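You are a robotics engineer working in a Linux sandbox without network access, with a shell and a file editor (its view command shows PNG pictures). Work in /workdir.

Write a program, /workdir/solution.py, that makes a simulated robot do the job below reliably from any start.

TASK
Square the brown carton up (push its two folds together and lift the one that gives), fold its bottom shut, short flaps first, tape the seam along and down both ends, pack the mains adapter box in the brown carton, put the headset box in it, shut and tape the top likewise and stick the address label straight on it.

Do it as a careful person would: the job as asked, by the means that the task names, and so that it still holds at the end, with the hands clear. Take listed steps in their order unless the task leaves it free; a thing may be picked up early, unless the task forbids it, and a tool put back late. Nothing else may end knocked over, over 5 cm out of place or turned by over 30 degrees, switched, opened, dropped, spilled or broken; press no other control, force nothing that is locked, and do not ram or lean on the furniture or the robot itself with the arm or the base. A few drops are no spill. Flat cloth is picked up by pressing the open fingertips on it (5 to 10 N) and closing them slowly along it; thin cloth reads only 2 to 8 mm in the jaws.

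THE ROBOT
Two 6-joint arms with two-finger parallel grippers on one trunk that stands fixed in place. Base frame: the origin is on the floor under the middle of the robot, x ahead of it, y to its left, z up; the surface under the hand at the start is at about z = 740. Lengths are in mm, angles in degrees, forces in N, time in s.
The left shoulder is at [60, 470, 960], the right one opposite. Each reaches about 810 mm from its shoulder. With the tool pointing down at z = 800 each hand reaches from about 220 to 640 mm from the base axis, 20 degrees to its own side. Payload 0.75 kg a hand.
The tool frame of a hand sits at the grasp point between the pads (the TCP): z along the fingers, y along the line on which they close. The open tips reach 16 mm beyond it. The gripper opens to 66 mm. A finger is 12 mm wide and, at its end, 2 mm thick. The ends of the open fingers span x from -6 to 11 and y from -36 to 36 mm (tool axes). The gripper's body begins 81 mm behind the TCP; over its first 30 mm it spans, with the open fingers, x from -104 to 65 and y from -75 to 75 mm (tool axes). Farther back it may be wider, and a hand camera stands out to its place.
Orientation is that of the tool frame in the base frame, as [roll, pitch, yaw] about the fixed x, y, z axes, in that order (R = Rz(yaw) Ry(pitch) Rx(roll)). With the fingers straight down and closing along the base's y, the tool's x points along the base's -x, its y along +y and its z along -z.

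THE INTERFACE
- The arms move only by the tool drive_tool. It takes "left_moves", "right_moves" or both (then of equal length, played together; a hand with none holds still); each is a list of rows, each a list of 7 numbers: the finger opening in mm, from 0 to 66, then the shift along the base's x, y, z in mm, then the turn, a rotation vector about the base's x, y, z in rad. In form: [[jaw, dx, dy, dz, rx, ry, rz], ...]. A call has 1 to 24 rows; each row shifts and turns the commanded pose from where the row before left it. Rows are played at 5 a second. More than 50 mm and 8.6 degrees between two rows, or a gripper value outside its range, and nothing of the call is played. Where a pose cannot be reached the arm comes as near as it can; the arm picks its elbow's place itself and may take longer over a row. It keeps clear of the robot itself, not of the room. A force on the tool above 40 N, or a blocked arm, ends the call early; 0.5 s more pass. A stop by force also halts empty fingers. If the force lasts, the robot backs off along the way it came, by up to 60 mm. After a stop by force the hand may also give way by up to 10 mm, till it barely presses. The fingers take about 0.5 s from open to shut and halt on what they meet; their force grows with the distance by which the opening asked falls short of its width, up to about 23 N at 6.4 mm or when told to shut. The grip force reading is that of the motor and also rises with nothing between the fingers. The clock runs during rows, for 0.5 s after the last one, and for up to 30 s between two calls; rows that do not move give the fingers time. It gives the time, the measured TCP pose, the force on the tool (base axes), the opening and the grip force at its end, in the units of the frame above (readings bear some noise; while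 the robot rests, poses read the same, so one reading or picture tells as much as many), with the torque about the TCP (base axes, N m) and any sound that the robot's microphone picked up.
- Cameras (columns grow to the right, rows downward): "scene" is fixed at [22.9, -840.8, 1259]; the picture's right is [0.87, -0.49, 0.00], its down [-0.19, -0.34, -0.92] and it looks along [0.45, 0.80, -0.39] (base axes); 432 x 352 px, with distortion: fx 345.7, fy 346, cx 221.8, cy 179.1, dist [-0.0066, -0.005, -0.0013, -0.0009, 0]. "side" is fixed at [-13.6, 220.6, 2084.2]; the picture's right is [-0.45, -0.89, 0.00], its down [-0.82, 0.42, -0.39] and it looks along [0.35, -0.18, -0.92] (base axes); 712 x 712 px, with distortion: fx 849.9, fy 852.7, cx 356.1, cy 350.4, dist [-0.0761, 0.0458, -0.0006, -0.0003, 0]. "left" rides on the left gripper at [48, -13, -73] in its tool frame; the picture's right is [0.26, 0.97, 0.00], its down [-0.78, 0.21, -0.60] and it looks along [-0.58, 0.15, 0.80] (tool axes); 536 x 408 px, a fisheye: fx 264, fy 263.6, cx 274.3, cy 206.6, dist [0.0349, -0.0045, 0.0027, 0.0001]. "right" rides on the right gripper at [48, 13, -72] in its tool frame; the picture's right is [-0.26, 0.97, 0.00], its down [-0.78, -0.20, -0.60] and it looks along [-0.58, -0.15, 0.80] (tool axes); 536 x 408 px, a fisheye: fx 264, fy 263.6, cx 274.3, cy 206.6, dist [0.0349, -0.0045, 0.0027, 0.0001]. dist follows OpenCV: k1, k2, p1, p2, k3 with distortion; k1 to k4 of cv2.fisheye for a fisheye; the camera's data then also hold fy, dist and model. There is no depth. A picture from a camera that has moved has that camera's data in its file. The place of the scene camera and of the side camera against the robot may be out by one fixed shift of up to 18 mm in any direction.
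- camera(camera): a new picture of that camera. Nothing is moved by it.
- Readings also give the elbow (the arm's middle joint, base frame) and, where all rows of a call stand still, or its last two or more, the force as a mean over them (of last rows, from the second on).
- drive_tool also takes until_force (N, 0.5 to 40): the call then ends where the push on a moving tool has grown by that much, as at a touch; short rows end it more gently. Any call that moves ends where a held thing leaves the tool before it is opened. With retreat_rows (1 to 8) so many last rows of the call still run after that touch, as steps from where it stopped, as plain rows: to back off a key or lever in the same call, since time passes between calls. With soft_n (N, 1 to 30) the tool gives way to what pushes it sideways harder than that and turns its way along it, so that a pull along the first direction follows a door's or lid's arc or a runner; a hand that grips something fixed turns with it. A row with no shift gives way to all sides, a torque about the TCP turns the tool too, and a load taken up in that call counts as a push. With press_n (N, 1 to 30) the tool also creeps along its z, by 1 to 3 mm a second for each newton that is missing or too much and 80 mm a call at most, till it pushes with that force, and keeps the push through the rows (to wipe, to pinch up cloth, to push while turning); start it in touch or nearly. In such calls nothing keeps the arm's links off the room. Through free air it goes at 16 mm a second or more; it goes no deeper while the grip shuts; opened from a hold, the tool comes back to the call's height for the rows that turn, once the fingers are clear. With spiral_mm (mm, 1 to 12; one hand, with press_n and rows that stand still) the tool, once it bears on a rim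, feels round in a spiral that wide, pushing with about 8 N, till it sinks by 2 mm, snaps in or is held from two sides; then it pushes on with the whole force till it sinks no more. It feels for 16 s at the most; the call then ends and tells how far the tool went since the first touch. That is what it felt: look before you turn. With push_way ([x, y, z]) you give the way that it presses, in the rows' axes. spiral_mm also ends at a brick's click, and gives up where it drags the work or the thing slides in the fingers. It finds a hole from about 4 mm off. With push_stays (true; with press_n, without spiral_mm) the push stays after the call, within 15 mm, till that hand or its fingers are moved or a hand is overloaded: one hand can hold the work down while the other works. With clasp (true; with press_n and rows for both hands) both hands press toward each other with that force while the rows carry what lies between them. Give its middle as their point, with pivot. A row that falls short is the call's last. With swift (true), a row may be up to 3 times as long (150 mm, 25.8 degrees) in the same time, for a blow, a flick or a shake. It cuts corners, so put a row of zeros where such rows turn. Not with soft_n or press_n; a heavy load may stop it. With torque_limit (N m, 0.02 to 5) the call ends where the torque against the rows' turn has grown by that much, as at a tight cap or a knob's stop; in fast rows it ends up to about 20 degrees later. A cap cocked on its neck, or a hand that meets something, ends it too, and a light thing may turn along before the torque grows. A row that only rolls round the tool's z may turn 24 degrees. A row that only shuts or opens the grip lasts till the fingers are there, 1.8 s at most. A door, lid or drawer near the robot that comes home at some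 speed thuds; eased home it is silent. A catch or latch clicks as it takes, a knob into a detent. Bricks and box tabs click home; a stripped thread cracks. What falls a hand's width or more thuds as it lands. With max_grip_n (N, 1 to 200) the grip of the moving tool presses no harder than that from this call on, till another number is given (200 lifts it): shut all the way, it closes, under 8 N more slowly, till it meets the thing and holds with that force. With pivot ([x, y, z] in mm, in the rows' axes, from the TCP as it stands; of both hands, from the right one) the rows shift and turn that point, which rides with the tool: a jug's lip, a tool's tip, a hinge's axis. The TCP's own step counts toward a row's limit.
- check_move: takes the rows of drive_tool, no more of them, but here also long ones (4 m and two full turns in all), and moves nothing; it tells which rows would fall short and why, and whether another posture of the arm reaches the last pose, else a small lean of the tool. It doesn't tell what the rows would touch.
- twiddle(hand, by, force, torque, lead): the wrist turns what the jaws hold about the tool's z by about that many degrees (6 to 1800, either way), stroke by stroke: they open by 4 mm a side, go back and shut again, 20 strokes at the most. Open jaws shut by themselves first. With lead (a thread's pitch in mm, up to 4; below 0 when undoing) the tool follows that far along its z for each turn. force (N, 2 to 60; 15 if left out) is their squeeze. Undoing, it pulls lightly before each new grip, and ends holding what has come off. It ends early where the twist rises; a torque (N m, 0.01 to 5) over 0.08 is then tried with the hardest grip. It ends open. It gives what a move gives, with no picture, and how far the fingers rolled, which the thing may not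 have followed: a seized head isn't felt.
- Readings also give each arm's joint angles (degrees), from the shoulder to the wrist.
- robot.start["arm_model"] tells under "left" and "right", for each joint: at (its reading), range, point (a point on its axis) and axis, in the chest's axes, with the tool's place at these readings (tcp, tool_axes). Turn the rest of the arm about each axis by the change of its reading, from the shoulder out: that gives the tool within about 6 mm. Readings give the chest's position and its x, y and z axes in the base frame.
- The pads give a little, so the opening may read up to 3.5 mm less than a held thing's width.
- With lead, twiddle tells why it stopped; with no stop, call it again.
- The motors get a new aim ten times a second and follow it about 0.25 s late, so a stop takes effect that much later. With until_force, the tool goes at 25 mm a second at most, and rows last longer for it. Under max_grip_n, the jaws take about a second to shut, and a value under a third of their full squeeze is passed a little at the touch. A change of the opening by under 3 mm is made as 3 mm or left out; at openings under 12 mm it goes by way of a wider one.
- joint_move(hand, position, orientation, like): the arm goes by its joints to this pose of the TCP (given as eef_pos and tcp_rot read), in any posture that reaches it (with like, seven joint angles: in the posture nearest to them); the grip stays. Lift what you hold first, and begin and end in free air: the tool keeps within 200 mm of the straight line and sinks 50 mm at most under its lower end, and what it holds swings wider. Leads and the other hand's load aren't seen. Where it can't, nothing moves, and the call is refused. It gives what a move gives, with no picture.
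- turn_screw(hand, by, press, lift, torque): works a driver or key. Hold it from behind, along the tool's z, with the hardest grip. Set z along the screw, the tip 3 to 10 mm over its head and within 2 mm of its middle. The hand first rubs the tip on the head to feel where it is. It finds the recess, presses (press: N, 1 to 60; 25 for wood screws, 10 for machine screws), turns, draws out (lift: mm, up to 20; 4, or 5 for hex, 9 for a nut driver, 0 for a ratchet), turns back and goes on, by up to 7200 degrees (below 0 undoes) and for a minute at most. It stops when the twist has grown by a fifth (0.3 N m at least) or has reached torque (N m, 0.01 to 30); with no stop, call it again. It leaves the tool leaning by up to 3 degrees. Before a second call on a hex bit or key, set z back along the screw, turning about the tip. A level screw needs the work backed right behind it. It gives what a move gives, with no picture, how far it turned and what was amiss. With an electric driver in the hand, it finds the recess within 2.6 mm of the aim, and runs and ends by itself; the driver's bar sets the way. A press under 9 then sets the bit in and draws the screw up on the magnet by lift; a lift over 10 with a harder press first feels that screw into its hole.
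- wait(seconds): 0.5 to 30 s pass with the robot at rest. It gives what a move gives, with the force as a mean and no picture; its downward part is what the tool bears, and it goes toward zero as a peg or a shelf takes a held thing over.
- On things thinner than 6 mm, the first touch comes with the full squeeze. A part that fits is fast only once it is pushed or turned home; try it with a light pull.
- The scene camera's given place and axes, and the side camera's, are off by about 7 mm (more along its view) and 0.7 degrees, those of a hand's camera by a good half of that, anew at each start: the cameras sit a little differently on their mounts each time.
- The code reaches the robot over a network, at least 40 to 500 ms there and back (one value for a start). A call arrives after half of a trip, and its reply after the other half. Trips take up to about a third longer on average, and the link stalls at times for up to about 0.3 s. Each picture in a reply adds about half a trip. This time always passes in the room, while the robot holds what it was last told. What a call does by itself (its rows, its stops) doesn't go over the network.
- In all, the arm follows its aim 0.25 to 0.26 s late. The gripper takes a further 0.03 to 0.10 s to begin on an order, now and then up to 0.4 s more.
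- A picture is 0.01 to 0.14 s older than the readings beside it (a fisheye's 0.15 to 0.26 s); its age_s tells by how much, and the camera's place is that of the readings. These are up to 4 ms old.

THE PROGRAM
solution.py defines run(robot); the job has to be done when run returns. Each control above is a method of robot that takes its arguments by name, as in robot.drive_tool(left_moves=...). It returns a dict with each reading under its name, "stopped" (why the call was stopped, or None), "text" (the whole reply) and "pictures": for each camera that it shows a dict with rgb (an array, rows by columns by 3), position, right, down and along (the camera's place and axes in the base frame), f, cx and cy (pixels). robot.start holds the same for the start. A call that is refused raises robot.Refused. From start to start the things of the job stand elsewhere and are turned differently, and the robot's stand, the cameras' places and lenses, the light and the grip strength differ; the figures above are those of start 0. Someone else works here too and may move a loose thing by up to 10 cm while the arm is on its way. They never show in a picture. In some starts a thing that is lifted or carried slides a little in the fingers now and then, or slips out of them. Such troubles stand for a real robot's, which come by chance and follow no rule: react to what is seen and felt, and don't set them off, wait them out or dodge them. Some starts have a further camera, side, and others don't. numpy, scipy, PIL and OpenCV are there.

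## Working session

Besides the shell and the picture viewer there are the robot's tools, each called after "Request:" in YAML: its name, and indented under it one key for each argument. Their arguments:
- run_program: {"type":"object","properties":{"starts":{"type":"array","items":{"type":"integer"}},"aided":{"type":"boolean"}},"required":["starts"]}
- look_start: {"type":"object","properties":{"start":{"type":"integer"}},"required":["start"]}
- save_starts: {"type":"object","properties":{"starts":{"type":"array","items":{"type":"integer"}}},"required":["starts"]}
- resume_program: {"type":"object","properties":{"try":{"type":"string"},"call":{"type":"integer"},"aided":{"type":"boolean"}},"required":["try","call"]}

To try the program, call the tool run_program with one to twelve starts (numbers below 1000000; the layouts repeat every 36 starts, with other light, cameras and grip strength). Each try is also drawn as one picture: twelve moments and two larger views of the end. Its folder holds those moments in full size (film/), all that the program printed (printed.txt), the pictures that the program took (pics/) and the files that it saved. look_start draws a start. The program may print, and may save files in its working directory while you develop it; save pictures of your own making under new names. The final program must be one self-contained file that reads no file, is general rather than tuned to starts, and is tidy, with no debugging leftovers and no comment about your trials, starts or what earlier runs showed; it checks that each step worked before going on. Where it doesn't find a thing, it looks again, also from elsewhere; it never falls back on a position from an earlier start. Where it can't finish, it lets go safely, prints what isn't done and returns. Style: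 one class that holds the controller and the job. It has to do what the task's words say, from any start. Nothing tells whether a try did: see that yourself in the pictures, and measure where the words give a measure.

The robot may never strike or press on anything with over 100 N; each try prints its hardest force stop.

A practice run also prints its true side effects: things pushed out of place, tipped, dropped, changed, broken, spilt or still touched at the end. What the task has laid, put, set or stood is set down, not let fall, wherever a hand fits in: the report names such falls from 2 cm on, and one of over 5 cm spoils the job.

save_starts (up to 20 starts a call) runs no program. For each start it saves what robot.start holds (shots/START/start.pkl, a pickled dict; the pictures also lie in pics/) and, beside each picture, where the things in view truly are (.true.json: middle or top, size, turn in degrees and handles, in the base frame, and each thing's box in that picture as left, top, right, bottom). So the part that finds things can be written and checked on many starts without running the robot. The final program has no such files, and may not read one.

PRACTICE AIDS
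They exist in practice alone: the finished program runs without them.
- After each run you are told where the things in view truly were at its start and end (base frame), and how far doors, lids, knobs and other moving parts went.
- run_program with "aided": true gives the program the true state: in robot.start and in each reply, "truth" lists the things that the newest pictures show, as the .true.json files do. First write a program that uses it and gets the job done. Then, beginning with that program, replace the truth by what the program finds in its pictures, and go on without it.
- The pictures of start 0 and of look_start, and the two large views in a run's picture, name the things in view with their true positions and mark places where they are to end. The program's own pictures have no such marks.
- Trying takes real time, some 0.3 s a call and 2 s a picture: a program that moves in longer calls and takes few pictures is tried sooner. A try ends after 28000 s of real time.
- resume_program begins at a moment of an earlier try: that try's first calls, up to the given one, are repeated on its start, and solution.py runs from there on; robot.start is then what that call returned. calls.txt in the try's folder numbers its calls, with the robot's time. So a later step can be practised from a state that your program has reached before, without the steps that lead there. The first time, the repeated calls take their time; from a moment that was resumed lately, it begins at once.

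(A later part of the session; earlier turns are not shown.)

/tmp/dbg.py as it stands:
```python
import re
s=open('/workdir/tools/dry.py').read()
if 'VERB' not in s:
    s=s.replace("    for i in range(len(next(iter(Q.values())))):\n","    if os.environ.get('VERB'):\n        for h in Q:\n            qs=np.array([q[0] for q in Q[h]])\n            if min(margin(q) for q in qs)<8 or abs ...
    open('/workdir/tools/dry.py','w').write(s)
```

```bash
cd /workdir; sed -n 836,1345p src/main.py
```

```text
        raise RuntimeError(f"the {name} does not stay in one place")

    # ---------------------------------------------------------------- erecting the carton

    def drag_motion(self, shift):
        """Slide the flat carton under the fingertips of the nearer hand, or of both if it is to turn."""
        now = self.carton[:3]
        hands = HANDS if shift[2] else [HANDS[int(2 * now[1] + shift[1] < 0)]]
        floor = dict.fromkeys(hands, TABLE + 16)

        def press(hand, share, up=0, down=0, pull=0):
            start, point, end = (placed(100 * SIDE[hand] * (len(hands) - 1) * X, now + part * shift, floor[hand])
                                 for part in (0, share, 1))
            outward = unit((start - SHOULDER[hand]) * vec(1, 1, 0))
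            return self.pose(point + up * Z + 2 * pull * unit(end - start), frame(lean(outward, 15), -outward), 66,
                             pull * unit(end - start) - down * Z)

        def drive(*stages, step):
            self.move(**{hand: [press(hand, *stage) for stage in stages] for hand in hands}, step=step)

        self.swing(**{hand: press(hand, 0, 90) for hand in hands})
        drive((0, 8), (0, 0, 6), step=15)
        floor = {hand: floor[hand] - self.lag(hand)[2] for hand in hands}
        drive((0, 0, 6, 3), (1, 0, 6, 3), (1,), (1, 15), step=12)
        drive((1, 105), step=30)
        for share in (0.5, 1):
            self.assume(np.r_[now + share * shift, 2], None)

    def push_folds(self, twist, height=2.3, force=13):
        """Push the folds together and lift the right one till the walls part, then open them wide.
        Only a push that runs between the two layers parts them, so it is made with the fingertips'
        corners: the left ones on the table, turned by a twist, the right ones at a height above it."""
        floor = dict.fromkeys(HANDS, 0)

        def at_fold(hand, skew, push, out=0, up=0):
            if hand == "left":
                toward, point = heading(self.carton[2] + twist), self.at(-186 - out, 0, 3 + up * (up > 9))
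                tilt, jaw, force = 22 + skew / 20 + abs(twist) / 5, 0, 0.8 * push * self.along - min(push, 4.5) * Z
            else:
                toward, point = -self.along, self.at(35 + 151 * cos(skew) + out, 0, 3.6 + 148 * sin(skew) + up)
                tilt, jaw, force = 22, 66, -push * self.along
            return self.pose(point + floor[hand] * Z, frame(lean(toward, tilt), toward), jaw, force, CORNER)

        def span():
            return norm(self.fingertip("left") - self.fingertip("right"))

        self.swing(*(at_fold(hand, 0, 0, 14, 110) for hand in HANDS))
        self.glance()
        self.both(at_fold, [(0, 0, 11, 14)], step=25)
        floor = dict.fromkeys(HANDS, -3.5)
        self.both(at_fold, [(0, 0, 9)] * 2, step=4)
        if self.trial is None:
            floor = {hand: self.fingertip(hand)[2] - TABLE - 2.2 for hand in HANDS}
            self.expect(max(floor.values()) < 7, "a hand cannot get down to the table")
        self.both(at_fold, [(0, 0, 8, height), (0, 0, 3, height), (0, 0, 3, height)], step=3)
        wanted = floor["right"] + TABLE + 2.2 + height
        for _ in range(0 if self.trial else 5):
            error = wanted - self.fingertip("right")[2]
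            if abs(error) < 0.4:
                break
            floor["right"] += 0.8 * error
            self.move(right=[at_fold("right", 0, 0, 3, height)] * 2)
        self.both(at_fold, [(0, 0, -1, height), (0, 5, -1, height), (0, 9, -1, height)], step=3)
        flat = span()
        self.both(at_fold, [(6, 10), (9, force), (9, force), (28, 11)], step=6)
        parted = self.trial or span() < flat - 6
        if parted:
            self.both(at_fold, [(36, 8), (45, 7, 0, -3), (60, 6, 0, -5), (75, 5, 0, -6), (65, 3, 0, -5), (50, 1),
                                (40, 0, 4), (28, 0, 16, 15)], step=10)
        else:
            self.both(at_fold, [(2, 7), (2, 0, 2), (2, 0, 14, 15)], step=10)
        self.both(at_fold, [(20, 0, 30, 130)])
        if parted:
            self.assume(np.r_[self.at(-8, 0, 0)[:2], self.carton[2], 26], None)

    def stand_motion(self, grasp, to=None):
        """Pinch the raised fold, roll the carton in the air and stand it with its bottom flaps up."""
        slope, inward = grasp
        skew, hold = self.carton[3], frame(vec(cos(inward), -sin(inward), 0), Y)
        hinge, fold = self.at(-110 - 75 * cos(skew), 0, 0), self.at(110 + 71 * cos(skew), 0, 146 * sin(skew) + 3)

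        def lying(angle):
            toward = -cos(angle) * self.along - sin(angle) * Z
            return np.array([toward, -self.across, cross(self.across, toward)]).T

        def raised(angle):
            return hinge - 370 * lying(angle)[:, 0]

        def grip(point, axes, jaw, back=0):
            return self.pose(point + axes @ vec(14, 15, 0), axes @ hold, jaw, part=back * Z)

        self.swing(right=grip(fold + 70 * Z, lying(slope), 66, 70))
        self.move(right=[grip(fold, lying(slope), 66, 50), grip(fold, lying(slope), 66)], step=18)
        self.move(right=[grip(fold + 10 * Z, lying(slope - 2), 30), grip(raised(17) - 8 * self.along, lying(24), 0)]
                  + [grip(raised(20), lying(20), 0)] * 3, step=10)
        self.expect(self.trial or self.gap("right") > 3, "the raised fold is not between the fingers")
        self.held["right"] = CARTON
        lifted, standing = lying(5), np.array([Y, Z, X]).T
        halfway = Rotation.from_rotvec(rotvec(standing @ lifted.T) / 2).as_matrix() @ lifted
        self.move(right=grip(raised(20) + 80 * Z, lifted, 0), step=20)
        if to is None:
            return
        foot = vec(to[0], to[1] - 185, SLEEVE - 50.5)
        self.move(right=[grip(foot + 110 * Z, halfway, 0), grip(foot + 60 * Z, standing, 0)], step=20)
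        self.move(right=[grip(foot - 3 * Z, standing, jaw) for jaw in (0, 0, 12, 20, 30, 45, 66)], step=8)
        self.held["right"] = None
        self.assume(np.r_[to[:2], -97, 17], SLEEVE)
        self.move(right=[grip(foot, standing, 66, 60), grip(foot + 130 * Z, standing, 66, 80)], step=20)

    def square_motion(self, to):
        """Take the standing sleeve by its short flaps and shear it past square, so that it stays open."""
        def pinch(hand, middle, yaw, skew, jaw, up=0, out=0):
            side, short = SIDE[hand], heading(yaw + skew)
            point = vec(*middle, SLEEVE + 43) + side * (
                110 * heading(yaw) - (55 if hand == "left" else 42) * short + out * cross(short, Z))
            return self.pose(point, frame(lean(short, 30 * (hand == "left")), -short), jaw, part=TIP + up * Z)

        self.swing(*(pinch(hand, self.carton[:2], *self.carton[2:4], 44, 90, 8) for hand in HANDS))
        self.glance(skew=5)
        now, place = (self.carton[:2], *self.carton[2:4]), to[:2]
        self.both(pinch, [(*now, 44, 45, 8)])
        self.both(pinch, [(*now, 44, 0, 8), (*now, 20, 0, 2)] + [(*now, 0)] * 3, step=10)
        self.expect(self.trial or min(map(self.gap, HANDS)) > 0.8, "a short flap is not between the fingers")
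        stages = [((now[0] + place) / 2, -90, 50), (place, -90, 90), (place + (0, 15), -95, 140), (place, -80, 100),
                  (place, to[2] - 4, 72)]
        self.both(pinch, [(*stage, 0) for stage in stages], turn=5)
        self.both(pinch, [(*stages[-1], 40)] * 2 + [(*stages[-1], 40, 70)])
        for middle, yaw, skew in stages:
            self.assume(np.r_[middle, yaw, skew], SLEEVE)

    # ---------------------------------------------------------------- flaps

    def fold_short_flaps(self, to):
        """Pinch both short flaps, bring the carton square to its place, and push them in past level."""
        def on_flap(hand, carton, fold, jaw, tilt=0, radius=46, up=0, centred=False):
            side, short = SIDE[hand], heading(carton[2] + carton[3])
            inward = -side * cross(short, Z)
            if centred:
                fold = self.carton[6 - side]
            point = (vec(*carton[:2], self.top + up) + side * (110 * heading(carton[2]) + 8 * short)
                     + (radius * sin(fold) - 2 * cos(fold)) * inward + (radius * cos(fold) + 2 * sin(fold)) * Z)
            axes = frame(lean(inward, tilt), -short)
            return self.pose(point, axes, jaw, part=TIP - side * Y * (2 if centred else max(jaw, 4) / 2))

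        self.swing(*(on_flap(hand, self.carton, 0, 56, 0, 46, 70, True) for hand in HANDS))
        self.glance()
        now, square = self.carton, np.r_[to, 94 if self.top == SLEEVE else 90]
        self.both(on_flap, [(now, 0, jaw, 0, 46, 0, True) for jaw in (56, 20, 0, 0, 0)], step=15)
        self.expect(self.trial or min(map(self.gap, HANDS)) > 0.8, "a short flap is not between the fingers")
        self.both(on_flap, [(square, 0, 0)], step=15, turn=4)
        self.both(on_flap, [(square, *stage) for stage in (
            (6, 0, -3), (14, 0, -3), (22, 8, 0), (30, 16, 4), (38, 24, 10), (46, 34, 16, 48), (55, 44, 22, 50),
            (65, 50, 28, 52), (80, 50, 34, 54), (95, 50, 34, 54), (110, 50, 34, 54))], step=8)
        self.both(on_flap, [(square, 80, 50, 34, 54), (square, 55, 50, 30, 56), (square, 25, 50, 20, 100)], step=15)
        self.assume(np.r_[to[:2], to[2] + 3, 88, now[4], 56, now[6], 56], self.top)

    def on_long_flap(self, side, a, fold, radius):
        """A point on the far (side 1) or near (side -1) long flap."""
        return self.at(a, side * (75 - radius * sin(fold) + 2 * cos(fold)), 3 + radius * cos(fold) + 2 * sin(fold))

    def pinch_long_flap(self, side, fold, jaw, roll, down=0, back=0):
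        tilt = 42 if self.top == SLEEVE and side > 0 else 28
        axes = rot(self.along, side * roll) @ frame(lean(self.along, tilt), -self.along)
        return self.pose(self.on_long_flap(side, -84, fold, 52), axes, jaw, -down * Z, TIP + 2 * side * Y + back * Z)

    def fold_long_flaps(self):
        """The left hand bends each long flap over in a pinch, while the right keeps down first the short flaps
        and then the far one. The left hand ends astride the seam and holds them all shut."""
        def over_short_flaps(z, jaw, a, back=0):
            axes = rot(Z, -4) @ rot(self.along, 22) @ frame(lean(-self.along, 37), -self.across)
            return self.pose(self.at(-a, 1, z), axes, jaw, part=TIP + Y * (jaw / 2 + 1) + back * Z)

        def on_far_flap(fold, up=0, force=0):
            return self.pose(self.on_long_flap(1, 50, fold, 50) + up * Z, frame(lean(-self.along, 20), -self.along), 0,
                             -force * Z)

        def on_near_flap(fold, up=0, force=0):
            point = self.on_long_flap(-1, -50, fold, 64 - fold / 5) - self.at(0, 0, 0)
            return self.astride_seam(-50, point[2] + up, force, b=point @ self.across + 29)

        def pinch(side, *stages, step=8):
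            self.move([self.pinch_long_flap(side, *stage) for stage in stages], step=step)

        def take(side):
            self.swing(self.pinch_long_flap(side, self.carton[5 + side], 36, max(self.carton[5 + side], 0), 0, 80))
            self.glance(["left"], long=4)
            fold = self.carton[5 + side]
            pinch(side, *((fold, jaw, max(fold, 0), 0, back) for jaw, back in [(36, 60), (36, 0)] + [(0, 0)] * 4), step=15)
            self.expect(self.trial or self.gap("left") > 0.8, "a long flap is not between the fingers")

        def bend(side, *folds):
            pinch(side, *((fold, 0, min(fold + 4, 58), 1.5 + fold / 15) for fold in folds if fold > self.carton[5 + side]))
            self.expect(self.trial or (self.lag("left")[2] > -11 and self.gap("left") < 8), "a long flap is jammed")

        near, far = self.carton[4:8:2]
        pinched = far < 38
        if pinched:
            take(1)
            if max(near, far) < 25:
                self.swing(right=over_short_flaps(110, 64, 52))
                self.move(right=over_short_flaps(50, 64, 60))
                self.move(right=[over_short_flaps(z, 64, a) for z, a in ((25, 59), (0, 55), (-15, 48))], step=8)
                bend(1, 10, 26, 42)
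                self.move(right=[over_short_flaps(-8, 50, 20, 8), over_short_flaps(5, 50, 10, 80)], step=15)
                self.move(right=over_short_flaps(30, 50, -60, 120))
            else:
                bend(1, 10, 26, 42)
            bend(1, 54, 65)
            far = 65
        self.swing(right=on_far_flap(far, 80))
        self.move(right=on_far_flap(far, 25))
        self.move(right=[on_far_flap(far, 2), on_far_flap(far, 2, 5)], step=8)
        if pinched:
            pinch(1, (65, 14, 58), (65, 14, 58), (65, 14, 58, 0, 25), (65, 14, 58, 0, 70), step=12)
        self.move(right=[on_far_flap((far + 90) / 2, 1, 7), on_far_flap(90, 0, 8)], step=8)
        self.expect(self.lag("right")[2] > -9, "the far flap does not go down")
        self.assume(np.r_[self.carton[:5], 90, 90, 90], self.top)
        if near < 28:
            take(-1)
            bend(-1, 10, 26, 42, 54, 68)
            pinch(-1, (50, 0, 50), (35, 0, 35), (35, 20, 35), (35, 20, 35), (35, 20, 35, 0, 70), step=12)
            self.assume(np.r_[self.carton[:4], 34, 90, 90, 90], self.top)
        self.swing(on_near_flap(self.carton[4], 70))
        self.glance(["left"], long=6)
        near = min(self.carton[4], 90)
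        self.move(on_near_flap(near, 20))
        self.move([on_near_flap(near + share * (90 - near), 1, 12.5 * share ** 0.3) for share in (0, 0.25, 0.5, 0.75, 1)], step=8)
        self.expect(norm(self.lag("left")) < 20 and self.lag("left")[2] > -9, "the near flap does not go down")
        self.ease("left")
        self.assume(np.r_[self.carton[:3], np.full(5, 90)], self.top)
        self.move(right=self.shifted("right", 30 * Z))
        self.move(right=self.shifted("right", 60 * self.along - 60 * self.across + 20 * Z))

    def astride_seam(self, a, z, force=0, b=0):
        return self.pose(self.at(a, b, z), frame(lean(self.along, 45), -self.along), 56, -force * Z)

    # ---------------------------------------------------------------- tape

    @staticmethod
    def gun_grip(pitch, u=-40, depth=0):
        """The TCP in the gun's frame, and the tool's axes in it."""
        return vec(u, -16.5, -depth), frame(vec(sin(pitch), 0, -cos(pitch)), X)

    def at_gun(self, twist, jaw, up=0, tip=0, tilt=0):
        """The right hand on the handle of the gun, which is tipped up about its nose."""
        place = self.things[GUN]
        point, axes = self.gun_grip(8, -38, 5)
        gun, nose = rot(Z, place[2]), placed(NOSE, place, GUN_Z)
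        point = nose + rot(gun[:, 1], tip) @ gun @ (point - NOSE) + up * Z
        return self.pose(point, rot(gun[:, 1], -tilt) @ rot(Z, twist) @ gun @ axes, jaw, part=NOUGHT)

    def gun_twist(self):
        def motion(twist):
            self.swing(right=self.at_gun(twist, 50, 130))
            self.move(right=[self.at_gun(twist, 0), self.at_gun(twist, 0, 0, 36, 9), self.at_gun(twist, 0, 130, 36, 9)])

        return self.choose(range(-16, 17, 4), motion, lambda twist: abs(twist) / 6, ignore=[GUN])[0]

    def take_gun(self):
        """Grip the handle lightly and tip the gun up till its tail lies against the hand, then grip hard."""
        self.close_in(GUN, "right", lambda: self.at_gun(self.gun_twist(), 66, 130))
        if self.gun_home is None or not self.gun_astray and norm((self.gun_home - self.things[GUN])[:2]) > 30:
            self.gun_home = self.things[GUN]
        twist, self.gun_astray = self.gun_twist(), True
        self.move(right=self.at_gun(twist, 50, 40))
        self.move(right=self.at_gun(twist, 50), step=10)
        self.move(right=[self.at_gun(twist, 0)] * 7, max_grip_n=18)
        self.expect(12 < self.gap("right") < 30, "the gun's handle is not between the fingers")
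        self.move(right=[self.at_gun(twist, 0, 0, 0.8 * arc, arc ** 2 / 225) for arc in range(5, 46, 5)], step=8)
        self.move(right=[self.at_gun(twist, 0, 0, 36, 9)] * 4, max_grip_n=200)
        self.grip, self.held["right"] = self.gun_grip(51), GUN
        self.move(right=self.shifted("right", 30 * Z), step=8)
        self.move(right=self.shifted("right", 100 * Z))

    def measure_grip(self):
        """See how the gun really lies in the fingers."""
        def grip(values):
            point, axes = self.gun_grip(*values[:3])
            return point, rot(X, values[3]) @ rot(Z, values[4]) @ axes

        def shape(values):
            point, axes = grip(values)
            return [("blue", (part - point) @ axes) for part in GUN_PARTS]

        values, agree, share = self.fit(self.snap("right"), shape, vec(49, -46, 8, 0, 0), vec(6, 10, 5, 1, 0.7),
                                        (50, 36, 24, 14, 8, 5, 4), lambda view, _: self.mount["right"], 0.2)
        self.expect(agree > 15 and share > 0.35, "the gun does not lie in the hand as it should")
        self.grip = grip(values)

    def put_gun_back(self):
        self.things[GUN] = self.gun_home
        twist = self.gun_twist()
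        self.swing(right=self.at_gun(twist, 0, 110, 45))
        self.move(right=self.at_gun(twist, 0, 10, 45), step=15)
        self.move(right=[self.at_gun(twist, 0, 0, tip) for tip in range(40, -1, -5)], step=8)
        self.grip = self.held["right"] = None
        self.move(right=[self.at_gun(twist, jaw) for jaw in (0, 50, 50, 50)])
        self.move(right=self.at_gun(twist, 50, 160))
        self.gun_astray = False

    def roller(self, a, z, pitch, forward=0, down=0):
        """The gun's roller at a point of the seam, pressing along it and down, the gun pitched over it.
        It leans a little across the seam, so that the pressure keeps its tail against the hand."""
        nose = cos(pitch) * self.along - sin(pitch) * Z
        gun = np.array([nose, cross(nose, self.across), -self.across]).T @ rot(Y, 5)
        arm, force = gun @ (ROLLER - self.grip[0]), forward * self.along - down * Z
        axes = rot(self.across, cross(arm, force) @ self.across / 250) @ gun @ self.grip[1]
        return self.pose(self.at(a, 4, z), axes, 0, force, axes.T @ arm)

    def tape_motion(self):
        """Roll up the right end, along the seam and down the left end, feeling for each, and tear the tape off."""
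        miss, unstrained = np.zeros(2), self.gap("right")

        def roll(*stages, step):
            route, (*hold, force) = [self.roller(a + miss[0], z + miss[1], *rest) for a, z, *rest in stages], self.goal["left"]
            self.move([(*hold, force[2] * Z - waypoint[4] * (0.5, 0.5, 0)) for waypoint in route], route, step=step)

        def feel(axis, *stages):
            for repeat in range(3):
                roll(*(stages[-1:] * 2 if repeat else stages), step=8)
                lag = self.lag("right") @ (self.along, Z)[axis]
                if abs(lag) < 4 or self.gap("right") > unstrained + 1.5:
                    return
                miss[axis] -= np.clip(lag, -8, 8) * (repeat < 2)
            self.expect(abs(lag) < 10, "the roller does not meet the carton")

        def from_afar(a, b, z, force=0):
            axes = frame(lean(rot(Z, -58) @ self.along, 48), -Z) @ rot(Z, 295)
            return self.pose(self.at(a, b, z), axes, 0, -force * Z)

        low, pitch = (-80, 30) if self.top == SLEEVE else (-74, 33)
        roll((150, -58, 124), step=30)
        feel(0, (125, -58, 124), (125, -58, 124, -8.5))
        roll((124, -2, 124, -8.5), (124, 12, 120, -3), (124, 32, 108), (94, 32, 94), step=6)
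        feel(1, (94, 17, 90), (94, 16, 90, 0, 9))
        roll((min(102, 102 + self.lag("right") @ self.along), 16, 90, 0, 9), step=6)
        feel(1, (50, 15, 85, 0, 9))
        self.move([self.shifted("left", NOUGHT), self.shifted("left", 20 * Z), self.astride_seam(-70, 60, b=30)])
        self.swing(from_afar(-30, 53, 50))
        self.move([from_afar(-30, 53, 6), from_afar(-30, 53, 6, 9)], step=10)
        miss[0] = min(miss[0], 0)
        feel(1, (-30, 15, 76, 0, 9), (-80, 15, 70, 0, 9))
        roll((-106, 15, 68, 0, 9), (-110, 15, 66, 0, 3), (-138, 18, 45), (-138, -8, 30), step=6)
        self.move([from_afar(-30, 53, 6), from_afar(-30, 53, 22), from_afar(12, 12, 22), from_afar(12, 12, 6),
                   from_afar(12, 12, 6, 11)], step=12)
        feel(0, (-125, -8, 30), (-125, -8, 30, 8.5))
        roll((-124, low, pitch, 8.5), step=6)
        roll((-130, low, pitch + 1), (-150, -60, 45), (-170, -20, 60), (-185, 40, 75), step=12)
        self.move([from_afar(12, 12, 6), from_afar(12, 12, 28)])
        self.move(self.shifted("left", vec(65, 180, 55)))
        roll((-100, 110, 85), step=30)

    # ---------------------------------------------------------------- turning over and packing

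    def carry_motion(self, to):
        """Take the carton by its end walls between the fingers' edges and set it down at a place."""
        def clasp(hand, place, z, out, force=0):
            inward = -SIDE[hand] * heading(place[2])
            point = vec(*place[:2], self.top - 18 + z) - (113.5 + out) * inward
            return self.pose(point, frame(lean(inward, 20), -inward), 66, force * inward, -8 * X)

        self.swing(*(clasp(hand, self.carton, 90, 25) for hand in HANDS))
        self.glance()
        now = self.carton
        self.both(clasp, [(now, 0, 20)])
        self.both(clasp, [(now, 0, 0), (now, 0, 0, 5)], step=8)
        self.both(clasp, [(now, 8, 0, 5), (to, 8, 0, 5), (to, -2, 0, 5), (to, 0, 0), (to, 0, 20)], step=20, turn=4)
        self.both(clasp, [(to, 90, 30)])
        self.assume(np.r_[to[:3], now[3:]], self.top)

    def flip_motion(self):
        """Clasp the end walls between shut fingertips and roll the carton over onto its taped bottom."""
        def clasp(hand, z, roll, out, force=0, pitch=14):
            inward, up = -SIDE[hand] * self.along, rot(self.along, -roll) @ Z
            pitch *= cos(roll)
            point = vec(*self.carton[:2], z) - (113.5 + out) * inward
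            return self.pose(point, frame(cos(pitch) * inward - sin(pitch) * up, cross(self.along, up)), 0, force * inward)

        self.swing(*(clasp(hand, 940, 0, 40, 0, 30) for hand in HANDS))
        self.both(clasp, [(831, 0, 20)])
        self.both(clasp, [(831, 0, 0), (831, 0, 0, 8)], step=8)
        self.held = dict.fromkeys(HANDS, CARTON)
        self.both(clasp, [(861, 0, 0, 8, 10), (930, 0, 0, 8, 0)], step=12)
        self.both(clasp, [(930, roll, 0, 8, 0) for roll in range(15, 181, 15)])
        self.both(clasp, [(858, 180, 0, 8, 10)], step=20)
        self.both(clasp, [(825, 180, 0, 8)], step=8)
        self.held = dict.fromkeys(HANDS)
        self.both(clasp, [(828, 180, 0), (828, 180, 20), (948, 180, 50, 0, 30)])
        self.assume(np.r_[self.carton[:3], 90], UPRIGHT)

    def splay_motion(self):
        """Bend both long flaps outward to make room for a hand between them."""
        def pinch(hand, fold, jaw, back=0, force=0):
            side = SIDE[hand]
            outward, toward = side * self.across, -side * self.along
            point = self.at(side * 15, side * 77, 3) + 50 * (cos(fold) * Z + sin(fold) * outward)
            axes = rot(cross(Z, outward), 0.7 * fold) @ frame(lean(toward, 30), -toward)
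            return self.pose(point, axes, jaw, force * (cos(fold) * outward - sin(fold) * Z), TIP + back * Z)

        self.swing(*(pinch(hand, 0, 40, 80) for hand in HANDS))
        self.glance()
        self.both(pinch, [(0, 40), (0, 0), (0, 0), (0, 0)], step=15)
        self.both(pinch, [(15, 0, 0, 4), (30, 0, 0, 6), (42, 0, 0, 6), (30, 0, 0, 3), (16, 0), (16, 30), (16, 30)], step=8)
        self.both(pinch, [(16, 30, 80)])
        self.assume(np.r_[self.carton[:4], -15, 0, -15, 0], UPRIGHT)

    def at_box(self, name, place, z, jaw, more=0):
        """The left hand across a box whose foot is at height z; the adapter is held by its near end.
        A fourth value of the place rolls the hand away from what stands beside the box."""
        behind, tilt = (21, 15) if name == ADAPTER else (-26, 0)
        ahead = heading(place[2])
        point = vec(*place[:2], z + BOXES[name][1][2] - 18) - behind * ahead
        return self.pose(point, rot(ahead, sum(place[3:])) @ frame(lean(ahead, tilt + more), -ahead), jaw, part=16 * Z)

    def pick_motion(self, name, place):
        self.swing(self.at_box(name, place, TABLE + 100, 66))
        self.move([self.at_box(name, place, TABLE + z, jaw) for z, jaw in ((50, 66), (0, 66), (170, 0))])

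    def box_grasp(self, name):
        """A box's place, with the heading and the roll by which the hand takes it most easily."""
        places = [np.r_[self.things[name][:2], wrap(self.things[name][2] + turn), roll]
                  for turn in (0, 180) for roll in (-18, -9, 0, 9, 18)]
        return self.choose(places, lambda place: self.pick_motion(name, place),
                           lambda place: abs(wrap(place[2] + 40)) / 200 + abs(place[3]) / 3, ignore=[name], with_carton=True)

    def pick_cost(self, name, **rehearsal):
        """How hard a box is to take from where it lies beside the carton."""
        return self.rehearse(lambda: self.pick_motion(name, self.box_grasp(name)[0]), ignore=[name], with_carton=True,
                             **rehearsal)[0]

    def take_box(self, name):
        self.close_in(name, "left", lambda: self.at_box(name, self.box_grasp(name)[0], TABLE + 100, 66))
        place = self.box_grasp(name)[0]
        self.swing(self.at_box(name, place, TABLE + 100, 66))
        self.move(self.at_box(name, place, TABLE + 30, 66))
        self.move([self.at_box(name, place, TABLE, jaw) for jaw in (66, 0, 0, 0)], step=10)
        self.expect(45 < self.gap("left") < 58, f"the {name} is not between the fingers")
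        self.held["left"] = name
        self.move(self.at_box(name, place, TABLE + 170, 0))

    def park_motion(self, name, place):
        self.swing(self.at_box(name, place, TABLE + 130, 0))
        self.move(self.at_box(name, place, TABLE + 20, 0))
        self.move([self.at_box(name, place, TABLE, jaw) for jaw in (0, 66, 66)], step=8)
        self.held["left"] = None
        self.move(self.at_box(name, place, TABLE + 130, 66))

    def pack_motion(self, name):
        """Lower a held box between the flaps and set it down in its half of the carton."""
        def inside(a, z, jaw, more=0):
            return self.at_box(name, np.r_[self.at(a, 0, 0)[:2], self.carton[2]], TABLE + 7 + z, jaw, more)

        entry, end = (24, 48) if name == ADAPTER else (-48, -56)
        self.swing(inside(entry - 15, 205, 0, 15))
        self.move([inside(entry, 140, 0, 4), inside(entry, 45, 0)], step=15)
        self.move([inside(end, 45, 0), inside(end, 1, 0), inside(end, 1, 66), inside(end, 1, 66)], step=8)
        self.held["left"] = None
        self.move([inside(end, 40, 66), inside(entry, 140, 66, 4), inside(entry - 15, 190, 66, 15)], step=15)

    # ---------------------------------------------------------------- label

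    @staticmethod
    def on_label(point, yaw, pitch, twist, jaw):
        """The left hand's flat pinch on the end of a label that points along yaw."""
        axes = frame(cos(pitch) * heading(yaw) - sin(pitch) * Z, heading(yaw - 90))
        return Packer.pose(point, axes @ rot(Y, twist), jaw)

    def at_feeder(self, twist, back, up, jaw):
        place = self.things[LABEL]
        yaw = wrap(place[2], 180)
        return self.on_label(vec(*place[:2], LABEL_Z + up) - (39 + back) * heading(yaw), yaw, 15, twist, jaw)

    def pull_label(self, twist):
        self.swing(self.at_feeder(twist, 70, 60, 30))
        self.move(self.at_feeder(twist, 45, 4, 24))
        self.move([self.at_feeder(twist, 0, 0, jaw) for jaw in (24, 0, 0, 0, 0)], step=8)
        self.held["left"] = LABEL
        self.move(self.at_feeder(twist, 30, 10, 0), step=6)
        self.move(self.at_feeder(twist, 40, 100, 0), step=10)

    def lay_label(self, twist):
        """Touch the label's free end down, lower the rest onto the carton and let go while a finger holds it."""
        middle = -0.9 * abs(twist)

        def held(rise, pitch, jaw=0, up=0, back=0):
            point = self.at(middle + 57 - 96 * cos(rise) - back, -30, 5 + 96 * sin(rise) + up)
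            return self.on_label(point, self.carton[2], pitch, twist, jaw)

        self.swing(held(25, 10, 0, 60), self.finger_on_top(150, -30, 120))
        self.move(held(25, 10, 0, 8), step=10)
        self.move([held(25, 10), held(18, 12), held(10, 17), held(3, 23)], step=6)
        self.expect(norm(self.lag("left")) < 15, "the label cannot be lowered")
        self.move(right=self.finger_on_top(middle + 10, -30, 40))
        self.move(right=[self.finger_on_top(middle + 10, -30, 5, force) for force in (0, 8)], step=8)
        self.held["left"] = None
        self.move([held(3, 23, 5, 2)] * 3 + [held(3, 23, 5, 2, 35)], step=6)
        self.move(held(3, 23, 5, 60, 70))
        self.move(right=[self.finger_on_top(middle + 10, -30, z) for z in (5, 22)], step=10)
        self.press_label(middle, -30)

    def finger_on_top(self, a, b, z, force=0, jaw=0):
        return self.pose(self.at(a, b, z), frame(lean(-self.along, 25), self.along), jaw, -force * Z)

    def press_label(self, a, b):
        for spot in a + vec(45, 15, -15, -45):
            self.move(right=[self.finger_on_top(spot, b, z, force, 50) for z, force in
                             ((22, 0), (5, 0), (5, 10), (5, 0), (22, 0))], step=12)
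        self.move(right=self.finger_on_top(40, b, 110))

    # ---------------------------------------------------------------- where to do what
```

```bash
cd /workdir; sed -n 1345,1720p src/main.py; cat tools/dbg.py
```

```text
    # ---------------------------------------------------------------- where to do what

    def settle_on(self, name, options, motion, best, scale, **rehearsal):
        self.plan[name], _, room = self.choose(options, motion, lambda option: norm((option - best) / scale), **rehearsal)
        return room

    def places(self, ys, *yaws):
        return grid(max(self.edge + 115, 340) + np.arange(0, 130, 15), ys, *yaws)

    def plan_opening(self, **rehearsal):
        """Choose how far to slide and turn the flat carton before opening it, and the left hand's twist."""
        def motion(option):
            if option[:3].any():
                self.drag_motion(option[:3])
            self.push_folds(option[3])
            self.stand_motion(self.fold_grasp())

        shifts = grid(range(-120, 121, 40), range(-160, 281, 40), range(-30, 31, 15), (-25, 0, 25))
        options = [option for option in shifts if self.carton[0] + option[0] > self.edge + 90 or not option[:3].any()]
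        return self.settle_on("opening", options, motion, 0, vec(16, 16, 4, 7), **rehearsal)

    def fold_grasp(self):
        return self.choose(grid((30, 42), (20, 5, 35)), self.stand_motion, lambda grasp: norm(grasp - (30, 20)) / 9,
                           ignore=BOXES)[0]

    def plan_standing(self, shift, **rehearsal):
        def motion(place):
            self.assume(np.r_[self.carton[:3] + shift, 26], None)
            self.stand_motion(self.fold_grasp(), place)
            self.square_motion(self.plan["bottom"])

        return self.settle_on("standing", self.places(range(-180, 31, 30)), motion, self.plan["bottom"][:2] + (15, 30), 40,
                              **rehearsal)

    def make_plan(self):
        """Choose where each part of the job is done. Gives the room that it takes till the boxes are packed."""
        def closing(place):
            self.fold_short_flaps(place)
            self.fold_long_flaps()
            self.grip = self.gun_grip(49, -46, 8)
            self.swing(right=self.roller(200, 20, 85))
            self.tape_motion()
            self.grip = None

        def bottom(place):
            self.assume(np.r_[place[:2], place[2] - 4, 74], SLEEVE)
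            closing(place)

        def packing(place):
            self.assume(np.r_[self.plan["bottom"], np.full(5, 90)], SLEEVE)
            self.carry_motion(place)
            self.flip_motion()
            self.splay_motion()
            for name in BOXES:
                self.trial["cost"] += min(PARKING, self.pick_cost(name))
                self.pack_motion(name)

        def top(place):
            self.assume(np.r_[self.plan["packing"], 90, -15, 0, -15, 0], UPRIGHT)
            closing(place)
            self.trial["cost"] += self.label_grasp()[1] / 2

        closings = self.places(range(-220, 31, 25), range(-52, -35, 4))
        packings = self.places(range(-160, 81, 30), range(-106, -57, 8))
        rooms = [self.settle_on("bottom", closings, bottom, vec(370, -95, -48), vec(25, 25, 3), parking=PARKING),
                 self.settle_on("packing", packings, packing, vec(370, -40, -82), vec(30, 40, 8), parking=PARKING / 2),
                 self.plan_opening(parking=PARKING)]
        self.settle_on("top", closings, top, vec(370, -95, -48), vec(25, 25, 3), ignore=BOXES)
        return np.vstack(rooms + [self.plan_standing(self.plan["opening"][:3], parking=PARKING)])

    def parking_place(self, name, room):
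        """A bare part of the table, outside the given room, from which a box can be taken again, and its cost."""
        def is_free(place):
            foot = placed(grid(*[np.linspace(-0.5, 0.5, 4)] * 2, (0.5,)) * BOXES[name][1], place, TABLE)
            cells = np.clip(np.round((foot[:, :2] - (XS[0], YS[0])) / 10).astype(int), 0, np.subtract(self.bare.shape, 1))
            return (self.bare[tuple(cells.T)].all() and low.query(foot)[0].min() > ROOM + 8
                    and all(gap > 15 for other, gap in self.clearances(foot).items() if other != name))

        low = KDTree(np.minimum(room[room[:, 2] < TABLE + 36 + ROOM], (math.inf, math.inf, TABLE + 18)))
        places = filter(is_free, grid(XS[8:60:2], YS[80::2], range(-135, 91, 22)))
        return self.choose(places, lambda place: self.pick_motion(name, place), lambda place: norm(place - (350, 300, -40)) / 70,
                           ignore=[name], with_carton=True, beside=self.plan["packing"])[:2]

    # ---------------------------------------------------------------- the job

    def park(self, name, place):
        if self.held["left"] != name:
            self.take_box(name)
        self.things[name] = place
        self.park_motion(name, place)

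    def clear_the_way(self):
        for name, hand in ((ADAPTER, "left"), (HEADSET, "left"), (LABEL, "left"), (GUN, "right")):
            if name not in self.things:
                self.look_for(name, hand)
        room = self.make_plan()
        for name in sorted(BOXES, key=lambda name: name != self.held["left"]):
            clearance = -ROOM if self.held["left"] == name else self.clearances(room)[name]
            staying = max(0, ROOM - clearance, 30 - 4 * clearance) + self.pick_cost(name, beside=self.plan["packing"])
            if staying > PARKING:
                place, cost = self.parking_place(name, room)
                if cost < staying:
                    self.park(name, place)

    def open_carton(self):
        self.look_at_carton(skew=8, long=0.1, short=0.1)
        for height, force in ((2.3, 13), (3.2, 16), (1.5, 16)):
            if self.carton[3] > 14:
                return
            for _ in range(3):
                self.plan_opening()
                if not self.plan["opening"][:3].any():
                    break
                self.drag_motion(self.plan["opening"][:3])
                self.look_at_carton(long=0.1, short=0.1)
            self.push_folds(self.plan["opening"][3], height, force)
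            self.look_at_carton(skew=10, long=1, short=1)
        self.expect(self.carton[3] > 14, "the walls have not parted")

    def stand_carton(self):
        if self.top is None:
            if self.carton[3] <= 14:
                self.open_carton()
            self.plan_standing(0)
            self.swing(self.rest_pose("left"))
            self.stand_motion(self.fold_grasp(), self.plan["standing"])
        self.look_at_carton(skew=8)

    def square_carton(self):
        self.square_motion(self.plan["bottom"])
        self.look_at_carton(skew=10)
        self.expect(self.carton[3] > 60, "the carton does not stay open")

    def shut_short_flaps(self, place):
        self.fold_short_flaps(place)
        self.look_at_carton(skew=5, long=4, short=12)
        self.expect(min(self.carton[5::2]) > 40, "a short flap does not stay in")

    def tape_tint(self, views, points):
        """How much more orange the carton is at each of some points than to both sides of it."""
        tints = []
        for view in views:
            orange = cv2.blur(view["hue"][0] - view["hue"][1], (3, 3))
            card = np.where(self.colour(view, "card") > 0.5, orange, np.nan).astype(np.float32)
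            pixels = np.array([self.project(points + b * self.across, self.eye(view)) for b in (0, 45, -45)])
            seen = cv2.remap(card, pixels.astype(np.float32), None, cv2.INTER_NEAREST, borderValue=np.nan)
            tints.append(seen[0] - np.fmin(seen[1], seen[2]))
        return np.fmax.reduce(tints)

    def inspect_tape(self):
        """Look at both ends. Gives the tape's tint along the seam and down the left and right end."""
        self.swing(*(self.viewpoint(hand, self.at(80 * SIDE[hand], 0, -15), self.carton[2] + turn, 50, 330)
                     for hand, turn in zip(HANDS, (0, 150))))
        views = self.snap(*HANDS)
        carton, agree, share = self.fit_carton(views, long=6, short=0.1)
        self.expect(agree > 80 and share > 0.7, "the taped carton does not look as it should")
        self.assume(carton, self.top)
        seam = self.tape_tint(views, np.array([self.at(a, 0, 5) for a in range(-100, 101, 10)]))
        return [seam] + [self.tape_tint([view], np.array([self.at(side * 113.5, 0, -z) for z in range(5, 86, 5)]))
                         for view, side in zip(views, (-1, 1))]

    def is_taped(self):
        seam, *ends = self.inspect_tape()
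        return (min(self.carton[4::2]) > 72 and (seam > 0.2).sum() >= 19
                and all((end[:8] > 0.2).sum() >= 7 for end in ends))

    def shut_and_tape(self):
        if self.top not in self.taped or not self.is_taped():
            self.fold_long_flaps()
            self.look_at_carton(["right"], long=8, short=0.1)
            self.expect(min(self.carton[4::2]) > 72, "a long flap is not down")
            self.take_gun()
            self.swing(right=self.roller(200, 20, 85))
            self.measure_grip()
            self.tape_motion()
            self.taped.add(self.top)
            self.put_gun_back()
            self.expect(self.is_taped(), "the tape does not run along the seam and down both ends")
        if self.gun_astray:
            self.take_gun()
            self.put_gun_back()

    def turn_over(self):
        if self.top == SLEEVE:
            self.carry_motion(self.plan["packing"])
            self.look_at_carton(short=0.1)
            self.flip_motion()
        self.look_at_carton()

    def open_mouth(self):
        self.splay_motion()
        self.look_at_carton(long=10)

    def is_packed(self, name):
        self.swing(self.viewpoint("left", self.at(0, 0, -60), self.carton[2], 10, 330))
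        middles = self.blobs(self.snap("left"), BOXES[name][0], TABLE + 40, 1000, 12000)
        return any((np.abs((middle - self.carton[:2]) @ rot(Z, self.carton[2])[:2, :2]) < (100, 65)).all() for middle in middles)

    def pack(self, name):
        self.swing(right=self.rest_pose("right"))
        if self.held["left"] != name:
            if self.is_packed(name):
                return
            self.take_box(name)
        self.pack_motion(name)
        self.expect(self.is_packed(name), f"the {name} is not in the carton")
        del self.things[name]
        self.look_at_carton(long=5)

    def label_grasp(self):
        """The twist of the pinch with which the label is best pulled and laid, and what that costs."""
        def dislike(twist):
            return abs(twist) / 5 + self.rehearse(lambda: self.pull_label(twist), ignore=[LABEL, *BOXES], with_carton=True)[0]

        return self.choose(range(-40, 41, 10), self.lay_label, dislike, ignore=BOXES)

    def label_on_carton(self):
        """Where the label lies on the carton, as (a, b, turn), if it does."""
        views = self.look_at_carton(long=1, short=0.1)
        place = self.find(LABEL, views, np.r_[self.at(-10, -30, 0)[:2], self.carton[2]], TABLE + UPRIGHT + 5 - LABEL_Z)
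        if place is not None:
            a, b, turn = (place - self.carton[:3]) @ rot(Z, self.carton[2])
            if abs(a) < 100 and abs(b) < 65:
                return a, b, wrap(turn, 180)
        return None

    def stick_label(self):
        self.swing(right=self.rest_pose("right"))
        if not self.label_pulled:
            self.close_in(LABEL, "left", lambda: self.at_feeder(self.label_grasp()[0], 70, 60, 66))
            self.label_pulled = True
            self.pull_label(self.label_grasp()[0])
        laid = self.held["left"] == LABEL
        if laid:
            self.lay_label(self.label_grasp()[0])
        place = self.label_on_carton()
        self.label_pulled = place is not None
        self.expect(place is not None, "the label is not on the carton")
        if not laid:
            self.swing(right=self.finger_on_top(*place[:2], 110))
            self.press_label(*place[:2])
        self.expect(abs(place[2]) < 8, "the label is askew")

    def withdraw(self):
        """After trouble: set the carton down, let go of all but a part or the gun, and lift the hands clear."""
        bearers = [hand for hand in HANDS if self.held[hand] == CARTON]
        for _ in range(16):
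            if not bearers or any(self.lag(hand)[2] < -8 or self.fingertip(hand)[2] < TABLE + 25 for hand in bearers):
                break
            self.move(**{hand: (self.goal[hand][0] - 12 * Z, *self.goal[hand][1:]) for hand in bearers})
        routes = {}
        for hand in HANDS:
            if self.held[hand] == CARTON or (self.held[hand] != LABEL and self.gap(hand) < 10):
                self.held[hand] = None
            jaw, back = 0 if self.held[hand] else min(66, self.gap(hand) + 25), -35 * self.tool(hand)[1][:, 2]
            rise = max(0, 1000 - self.fingertip(hand)[2] - back[2]) * Z
            routes[hand] = [self.shifted(hand, shift, jaw) for shift in (NOUGHT, NOUGHT, back, back + rise)]
        self.move(**routes, step=15)
        for hand in HANDS:
            self.anchor(hand, self.goal[hand])
        if self.held["right"] == GUN:
            self.put_gun_back()
        self.grip = None

    def recover(self):
        self.withdraw()
        if self.plan and not self.held["left"]:
            self.look_at_carton(skew=10, long=15, short=15 if max(self.carton[4::2]) < 25 else 0.1)

    def finish(self):
        if self.held["left"] in BOXES:
            room = np.vstack([part for _, part in self.carton_shape(self.carton)])
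            self.park(self.held["left"], self.parking_place(self.held["left"], room)[0])
        self.swing(*map(self.rest_pose, HANDS))

    def attempt(self, name, step):
        try:
            step()
            return True
        except (RuntimeError, self.robot.Refused) as trouble:
            print(f"Could not {name}: {trouble}.")
            return False

    def steps(self):
        return [("look over the table", self.survey),
                ("make room", self.clear_the_way),
                ("open the carton", self.open_carton),
                ("stand it up", self.stand_carton),
                ("square it", self.square_carton),
                ("fold the short bottom flaps", lambda: self.shut_short_flaps(self.plan["bottom"])),
                ("shut and tape the bottom", self.shut_and_tape),
                ("turn the carton over", self.turn_over),
                ("spread its top flaps", self.open_mouth),
                (f"pack the {ADAPTER}", lambda: self.pack(ADAPTER)),
                (f"pack the {HEADSET}", lambda: self.pack(HEADSET)),
                ("fold the short top flaps", lambda: self.shut_short_flaps(self.plan["top"])),
                ("shut and tape the top", self.shut_and_tape),
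                ("stick the label on", self.stick_label)]

    def run(self):
        """Do the steps in order; a step that fails is tried again after a new look."""
        steps, failures = self.steps(), 0
        while steps and failures < 4:
            if self.attempt(*steps[0]):
                steps, failures = steps[1:], 0
            else:
                failures += 1
                self.attempt("recover", self.recover)
        self.attempt("withdraw the hands", self.finish)
        print("Not done: " + "; ".join(name for name, _ in steps) + "." if steps else "The job is done.")


def run(robot):
    Packer(robot).run()
"""dev subclass: logs pictures+truth, checkpoints, watchdog"""
import sys,os,pickle,time,glob,threading,traceback; sys.path.insert(0,'/workdir/src')
import main; from main import *
np.set_printoptions(precision=1,suppress=True,linewidth=200)
def watchdog(limit):
    def end(): print('WATCHDOG'); sys.stdout.flush(); os._exit(3)
    t=threading.Timer(limit,end); t.daemon=True; t.start()
class Spy:
    def __init__(s,robot,owner): s._r=robot; s._o=owner; s.start=robot.start; s.Refused=robot.Refused
    def __getattr__(s,n):
        def call(**k):
            r=getattr(s._r,n)(**k); s._o.calls+=1
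            for t in r.get('truth') or []: s._o.T[t['name'].replace('brown carton ','').replace('brown ','')]=dict(t,t=r.get('time_s',s._o.reading['time_s']))
            return r
        return call
class Dbg(Packer):
    def __init__(s,robot,limit=900,load=None):
        watchdog(limit); s.T={}; s.calls=0; s.n=0; s.log=open('log.txt','w',buffering=1)
        if load is None: pickle.dump(robot.start,open('start.pkl','wb')); super().__init__(Spy(robot,s))
        else: s.restore(robot,load)
    def restore(s,robot,load):
        s.__dict__.update(pickle.load(open(glob.glob('/workdir/runs/%s/ck_%s.pkl'%load)[0],'rb'))); s.robot=Spy(robot,s); s.reading=robot.start
    def ck(s,name):
        pickle.dump({k:v for k,v in s.__dict__.items() if k not in('robot','reading','log','trace','pics')},open('ck_%s.pkl'%name,'wb')); s.say('ck',name,'call',s.calls)
    def say(s,*a): print('%4.0f'%s.reading['time_s'],*a,file=s.log)
    def develop(s,hand,rgb,read):
        v=super().develop(hand,rgb,read); s.n+=1; v['n']=s.n
        pickle.dump(dict(hand=hand,rgb=cv2.imencode('.png',np.ascontiguousarray(rgb))[1],read=read,T=dict(s.T),t=s.reading['time_s'],by=[f.name for f in traceback.extract_stack() if f.filename.endswith('main.py')],
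            state={k:getattr(s,k) for k in('offset','mount','tint','top','carton','things','grip')}),open('v%03d.pkl'%s.n,'wb'))
        return v
    # ---- truth logging
    G=(np.eye(2),np.zeros(2),0.)
    def mine(s,p): R,t,dy=s.G; return np.r_[R@vec(*p[:2])+t,p[2]+dy]
    def true_carton(s):
        T=s.T; c=(vec(*T['carton']['centre'])+vec(*T['back wall']['centre']))/2
        return s.mine(np.r_[c[:2],T['carton']['yaw']]),c[2]
    def flaps(s): return ' '.join('%s%.0f'%(''.join(w[0] for w in k.split()[:2]),v['now']) for k,v in sorted(s.T.items(),key=lambda kv:kv[0].split()[1:]+[kv[0]]) if 'now' in v and ('flap' in k or k=='left wall') and abs(v['now'])>2.5)
    def shot(s,tag,cams=('scene',)):
        if s.trial is not None: return
        for c in cams:
            if c in s.robot.start["pictures"] or c!="side": cv2.imwrite('s%03d_%s_%s.jpg'%(s.calls,tag,c),s.robot.camera(camera=c)['pictures'][c]['rgb'][...,::-1])
        try: c,z=s.true_carton(); s.say(' .',tag,c,'z%.0f'%z,'tilt',s.T['carton']['tilt'],s.flaps(),s.heard[-60:]); s.heard=''
        except KeyError: s.say(' .',tag)
    def calibrate(s,views):
        super().calibrate(views)
        if 'back wall' in s.T:
            c=s.true_carton()[0]; dy=wrap(s.carton[2]-c[2],180); R=rot(Z,dy)[:2,:2]; s.G=(R,s.carton[:2]-R@c[:2],dy); s.say('calib',s.offset,'gauge',s.G[1],'%.1f'%dy)
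    def look_at_carton(s,*a,**k):
        try: return super().look_at_carton(*a,**k)
        finally:
            try: c,z=s.true_carton(); e=s.carton[:3]-c; e[2]=wrap(e[2],180); s.say('look',s.carton.round(),'err',e,'z%.0f'%z,s.flaps(),'fit',s.lastfit)
            except KeyError: s.say('look',s.carton.round(),'fit',s.lastfit)
    def fit(s,*a,**k): r=super().fit(*a,**k); s.lastfit=(r[1],round(r[2],2)); return r
    def find(s,name,*a,**k):
        p=super().find(name,*a,**k); t=s.T.get('blue tape gun' if name==GUN else name)
        e=None if p is None or t is None else p-s.mine(vec(*t['centre'][:2],t['yaw']+90*(name==LABEL)))
        if e is not None: e[2]=wrap(e[2],180)
        s.say('find',name,p,'err',e,s.lastfit); return p
    def inspect_tape(s):
        r=super().inspect_tape(); s.say('tape',*[''.join('?' if x!=x else str(int(np.clip(x*20+.5,0,9))) for x in a) for a in r],s.flaps(),s.lastfit); return r
    def make_plan(s): t=time.process_time(); r=super().make_plan(); s.say('plan',s.plan,'edge',s.edge,'cpu %.0f'%(time.process_time()-t)); return r
    def measure_grip(s):
        try: super().measure_grip()
        finally:
            p,R=s.grip; s.say('grip',p,'beta %.1f'%math.degrees(math.asin(R[0,2])),'y',R[:,1].round(2).tolist(),s.lastfit)
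    trace=(); pics=('scene',)
    def play(s,paths,**k):
        try: super().play(paths,**k)
        finally:
            st=[f for f in traceback.extract_stack() if f.filename.endswith('main.py')]; w=[f for f in st if f.name in s.trace]
            if w:
                loc=lambda v:np.array([v@s.along,v@s.across,v[2]]).round().astype(int)
                def one(h):
                    p,R=s.tool(h); return '%s tip%s lag%s F%s g%.1f'%(h[0],loc(s.fingertip(h)-s.at(0,0,0)),loc(p+R@TIP-s.fingertip(h)),loc(vec(*s.reading[h+'_ft_force'])),s.gap(h))
                line=' | '.join(map(one,paths)); heard=s.heard[-30:]; s.heard=''
                if w[-1].name in s.pics:
                    cv2.imwrite('s%03d_L%d.jpg'%(s.calls,w[-1].lineno),s.robot.camera(camera='scene')['pictures']['scene']['rgb'][...,::-1])
                    try: e=-s.err(s.carton); line+=' C%s %s'%(np.r_[loc(np.r_[e[:2],0])[:2],round(e[2])].astype(int),s.flaps())
                    except TypeError: pass
                    g=s.T.get('blue tape gun')
                    if w[-1].name=='tape_motion' and g and g.get('handles') and s.reading['time_s']-g['t']<1:
                        h=g['handles'][0]; h=h if isinstance(h,list) else h.get('centre') or h.get('point') or h.get('position'); c=s.true_carton()[0]; ac=heading(c[2]+90)*np.sign(heading(c[2]+90)@s.across)
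                        M=lambda p:(np.r_[s.mine(np.r_[p[:2],0])[:2]-c[:2],0])@ac
                        line=line.replace(' C[',' G[b%.0f lean%.0f t%d] C['%(M(g['centre'])+1.48*(M(g['centre'])-M(h)),math.degrees((M(g['centre'])-M(h))/95),g['tilt']))
                s.say('  L%d'%w[-1].lineno,line,heard)
    adopt=True
    def err(s,carton):
        try: e=carton[:3]-s.true_carton()[0]; e[2]=wrap(e[2],180); return e
        except KeyError: return None
    def glance(s,hands=HANDS,**k):
        if s.trial is not None: return
        was=s.carton; who=traceback.extract_stack()[-2].name
        try: super().glance(hands,**k); ok=''
        except RuntimeError:
            ok='REJECT'
            if s.adopt: raise
        finally: s.say('glance',who,s.lastcarton[0].round(),'err',s.err(s.lastcarton[0]),'was',s.err(was),s.lastcarton[1:],s.flaps())
        if not s.adopt and not(who=='take' and was[6]>80) and norm(was[:2]-s.carton[:2])<15: s.assume(was,s.top)
    def fit_carton(s,*a,**k): r=super().fit_carton(*a,**k); s.lastcarton=(r[0],r[1],round(r[2],2)); s.lastfit=s.lastcarton[1:]; return r
    def lag(s,hand):
        l=super().lag(hand)
        if s.trial is None and not s.trace: s.say('  lag',hand,vec(l@s.along,l@s.across,l[2]),'at',((s.goal[hand][0]-s.at(0,0,0))@rot(Z,s.carton[2])).round(),s.heard[-30:]); s.heard=''
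        return l
    def is_packed(s,name): r=super().is_packed(name); t=s.T.get(name,{}); s.say('packed',name,r,((vec(*t['centre'])-s.at(0,0,0))@rot(Z,s.carton[2])).round() if t else '',t.get('yaw'),t.get('tilt')); return r
    def plan_opening(s,**k): r=super().plan_opening(**k); s.say('opening',s.plan['opening'],{k[:5]:round(v) for k,v in s.clearances(r).items() if v<25}); return r
    def park_motion(s,n,p):
        if s.trial is None: s.say('park',n,p)
        super().park_motion(n,p)
    def attempt(s,name,step):
        try: step()
        except Exception as e:
            s.say('FAIL',name,repr(e),[(f.name,f.lineno) for f in traceback.extract_tb(e.__traceback__) if f.filename.endswith('main.py')],'call',s.calls); print('FAIL',name,repr(e)[:120]); s.shot('fail',('scene','side'))
            s.fails=getattr(s,'fails',0)+1
            if s.fails>=s.most or not isinstance(e,(RuntimeError,s.robot.Refused)): raise StopIteration
            return False
        names=[n for n,_ in Packer.steps(s)]
        if name in names: s.ck(str(names.index(name)))
        return True
    def steps(s): return super().steps()[s.span]
    def go(s,first=0,last=99,most=4):
        s.span=slice(first,last+1); s.most=most; s.fails=0
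        try: s.run()
        except StopIteration: print('given up')
        import resource; s.say('end cpu %.0f'%time.process_time(),'MB',resource.getrusage(0).ru_maxrss//1000)
def hook(name):
    def f(s,*a,**k):
        r=getattr(Packer,name)(s,*a,**k); s.shot(name); return r
    setattr(Dbg,name,f)
for name in'drag_motion push_folds stand_motion fold_long_flaps take_gun tape_motion take_box pull_label'.split(): hook(name)
```

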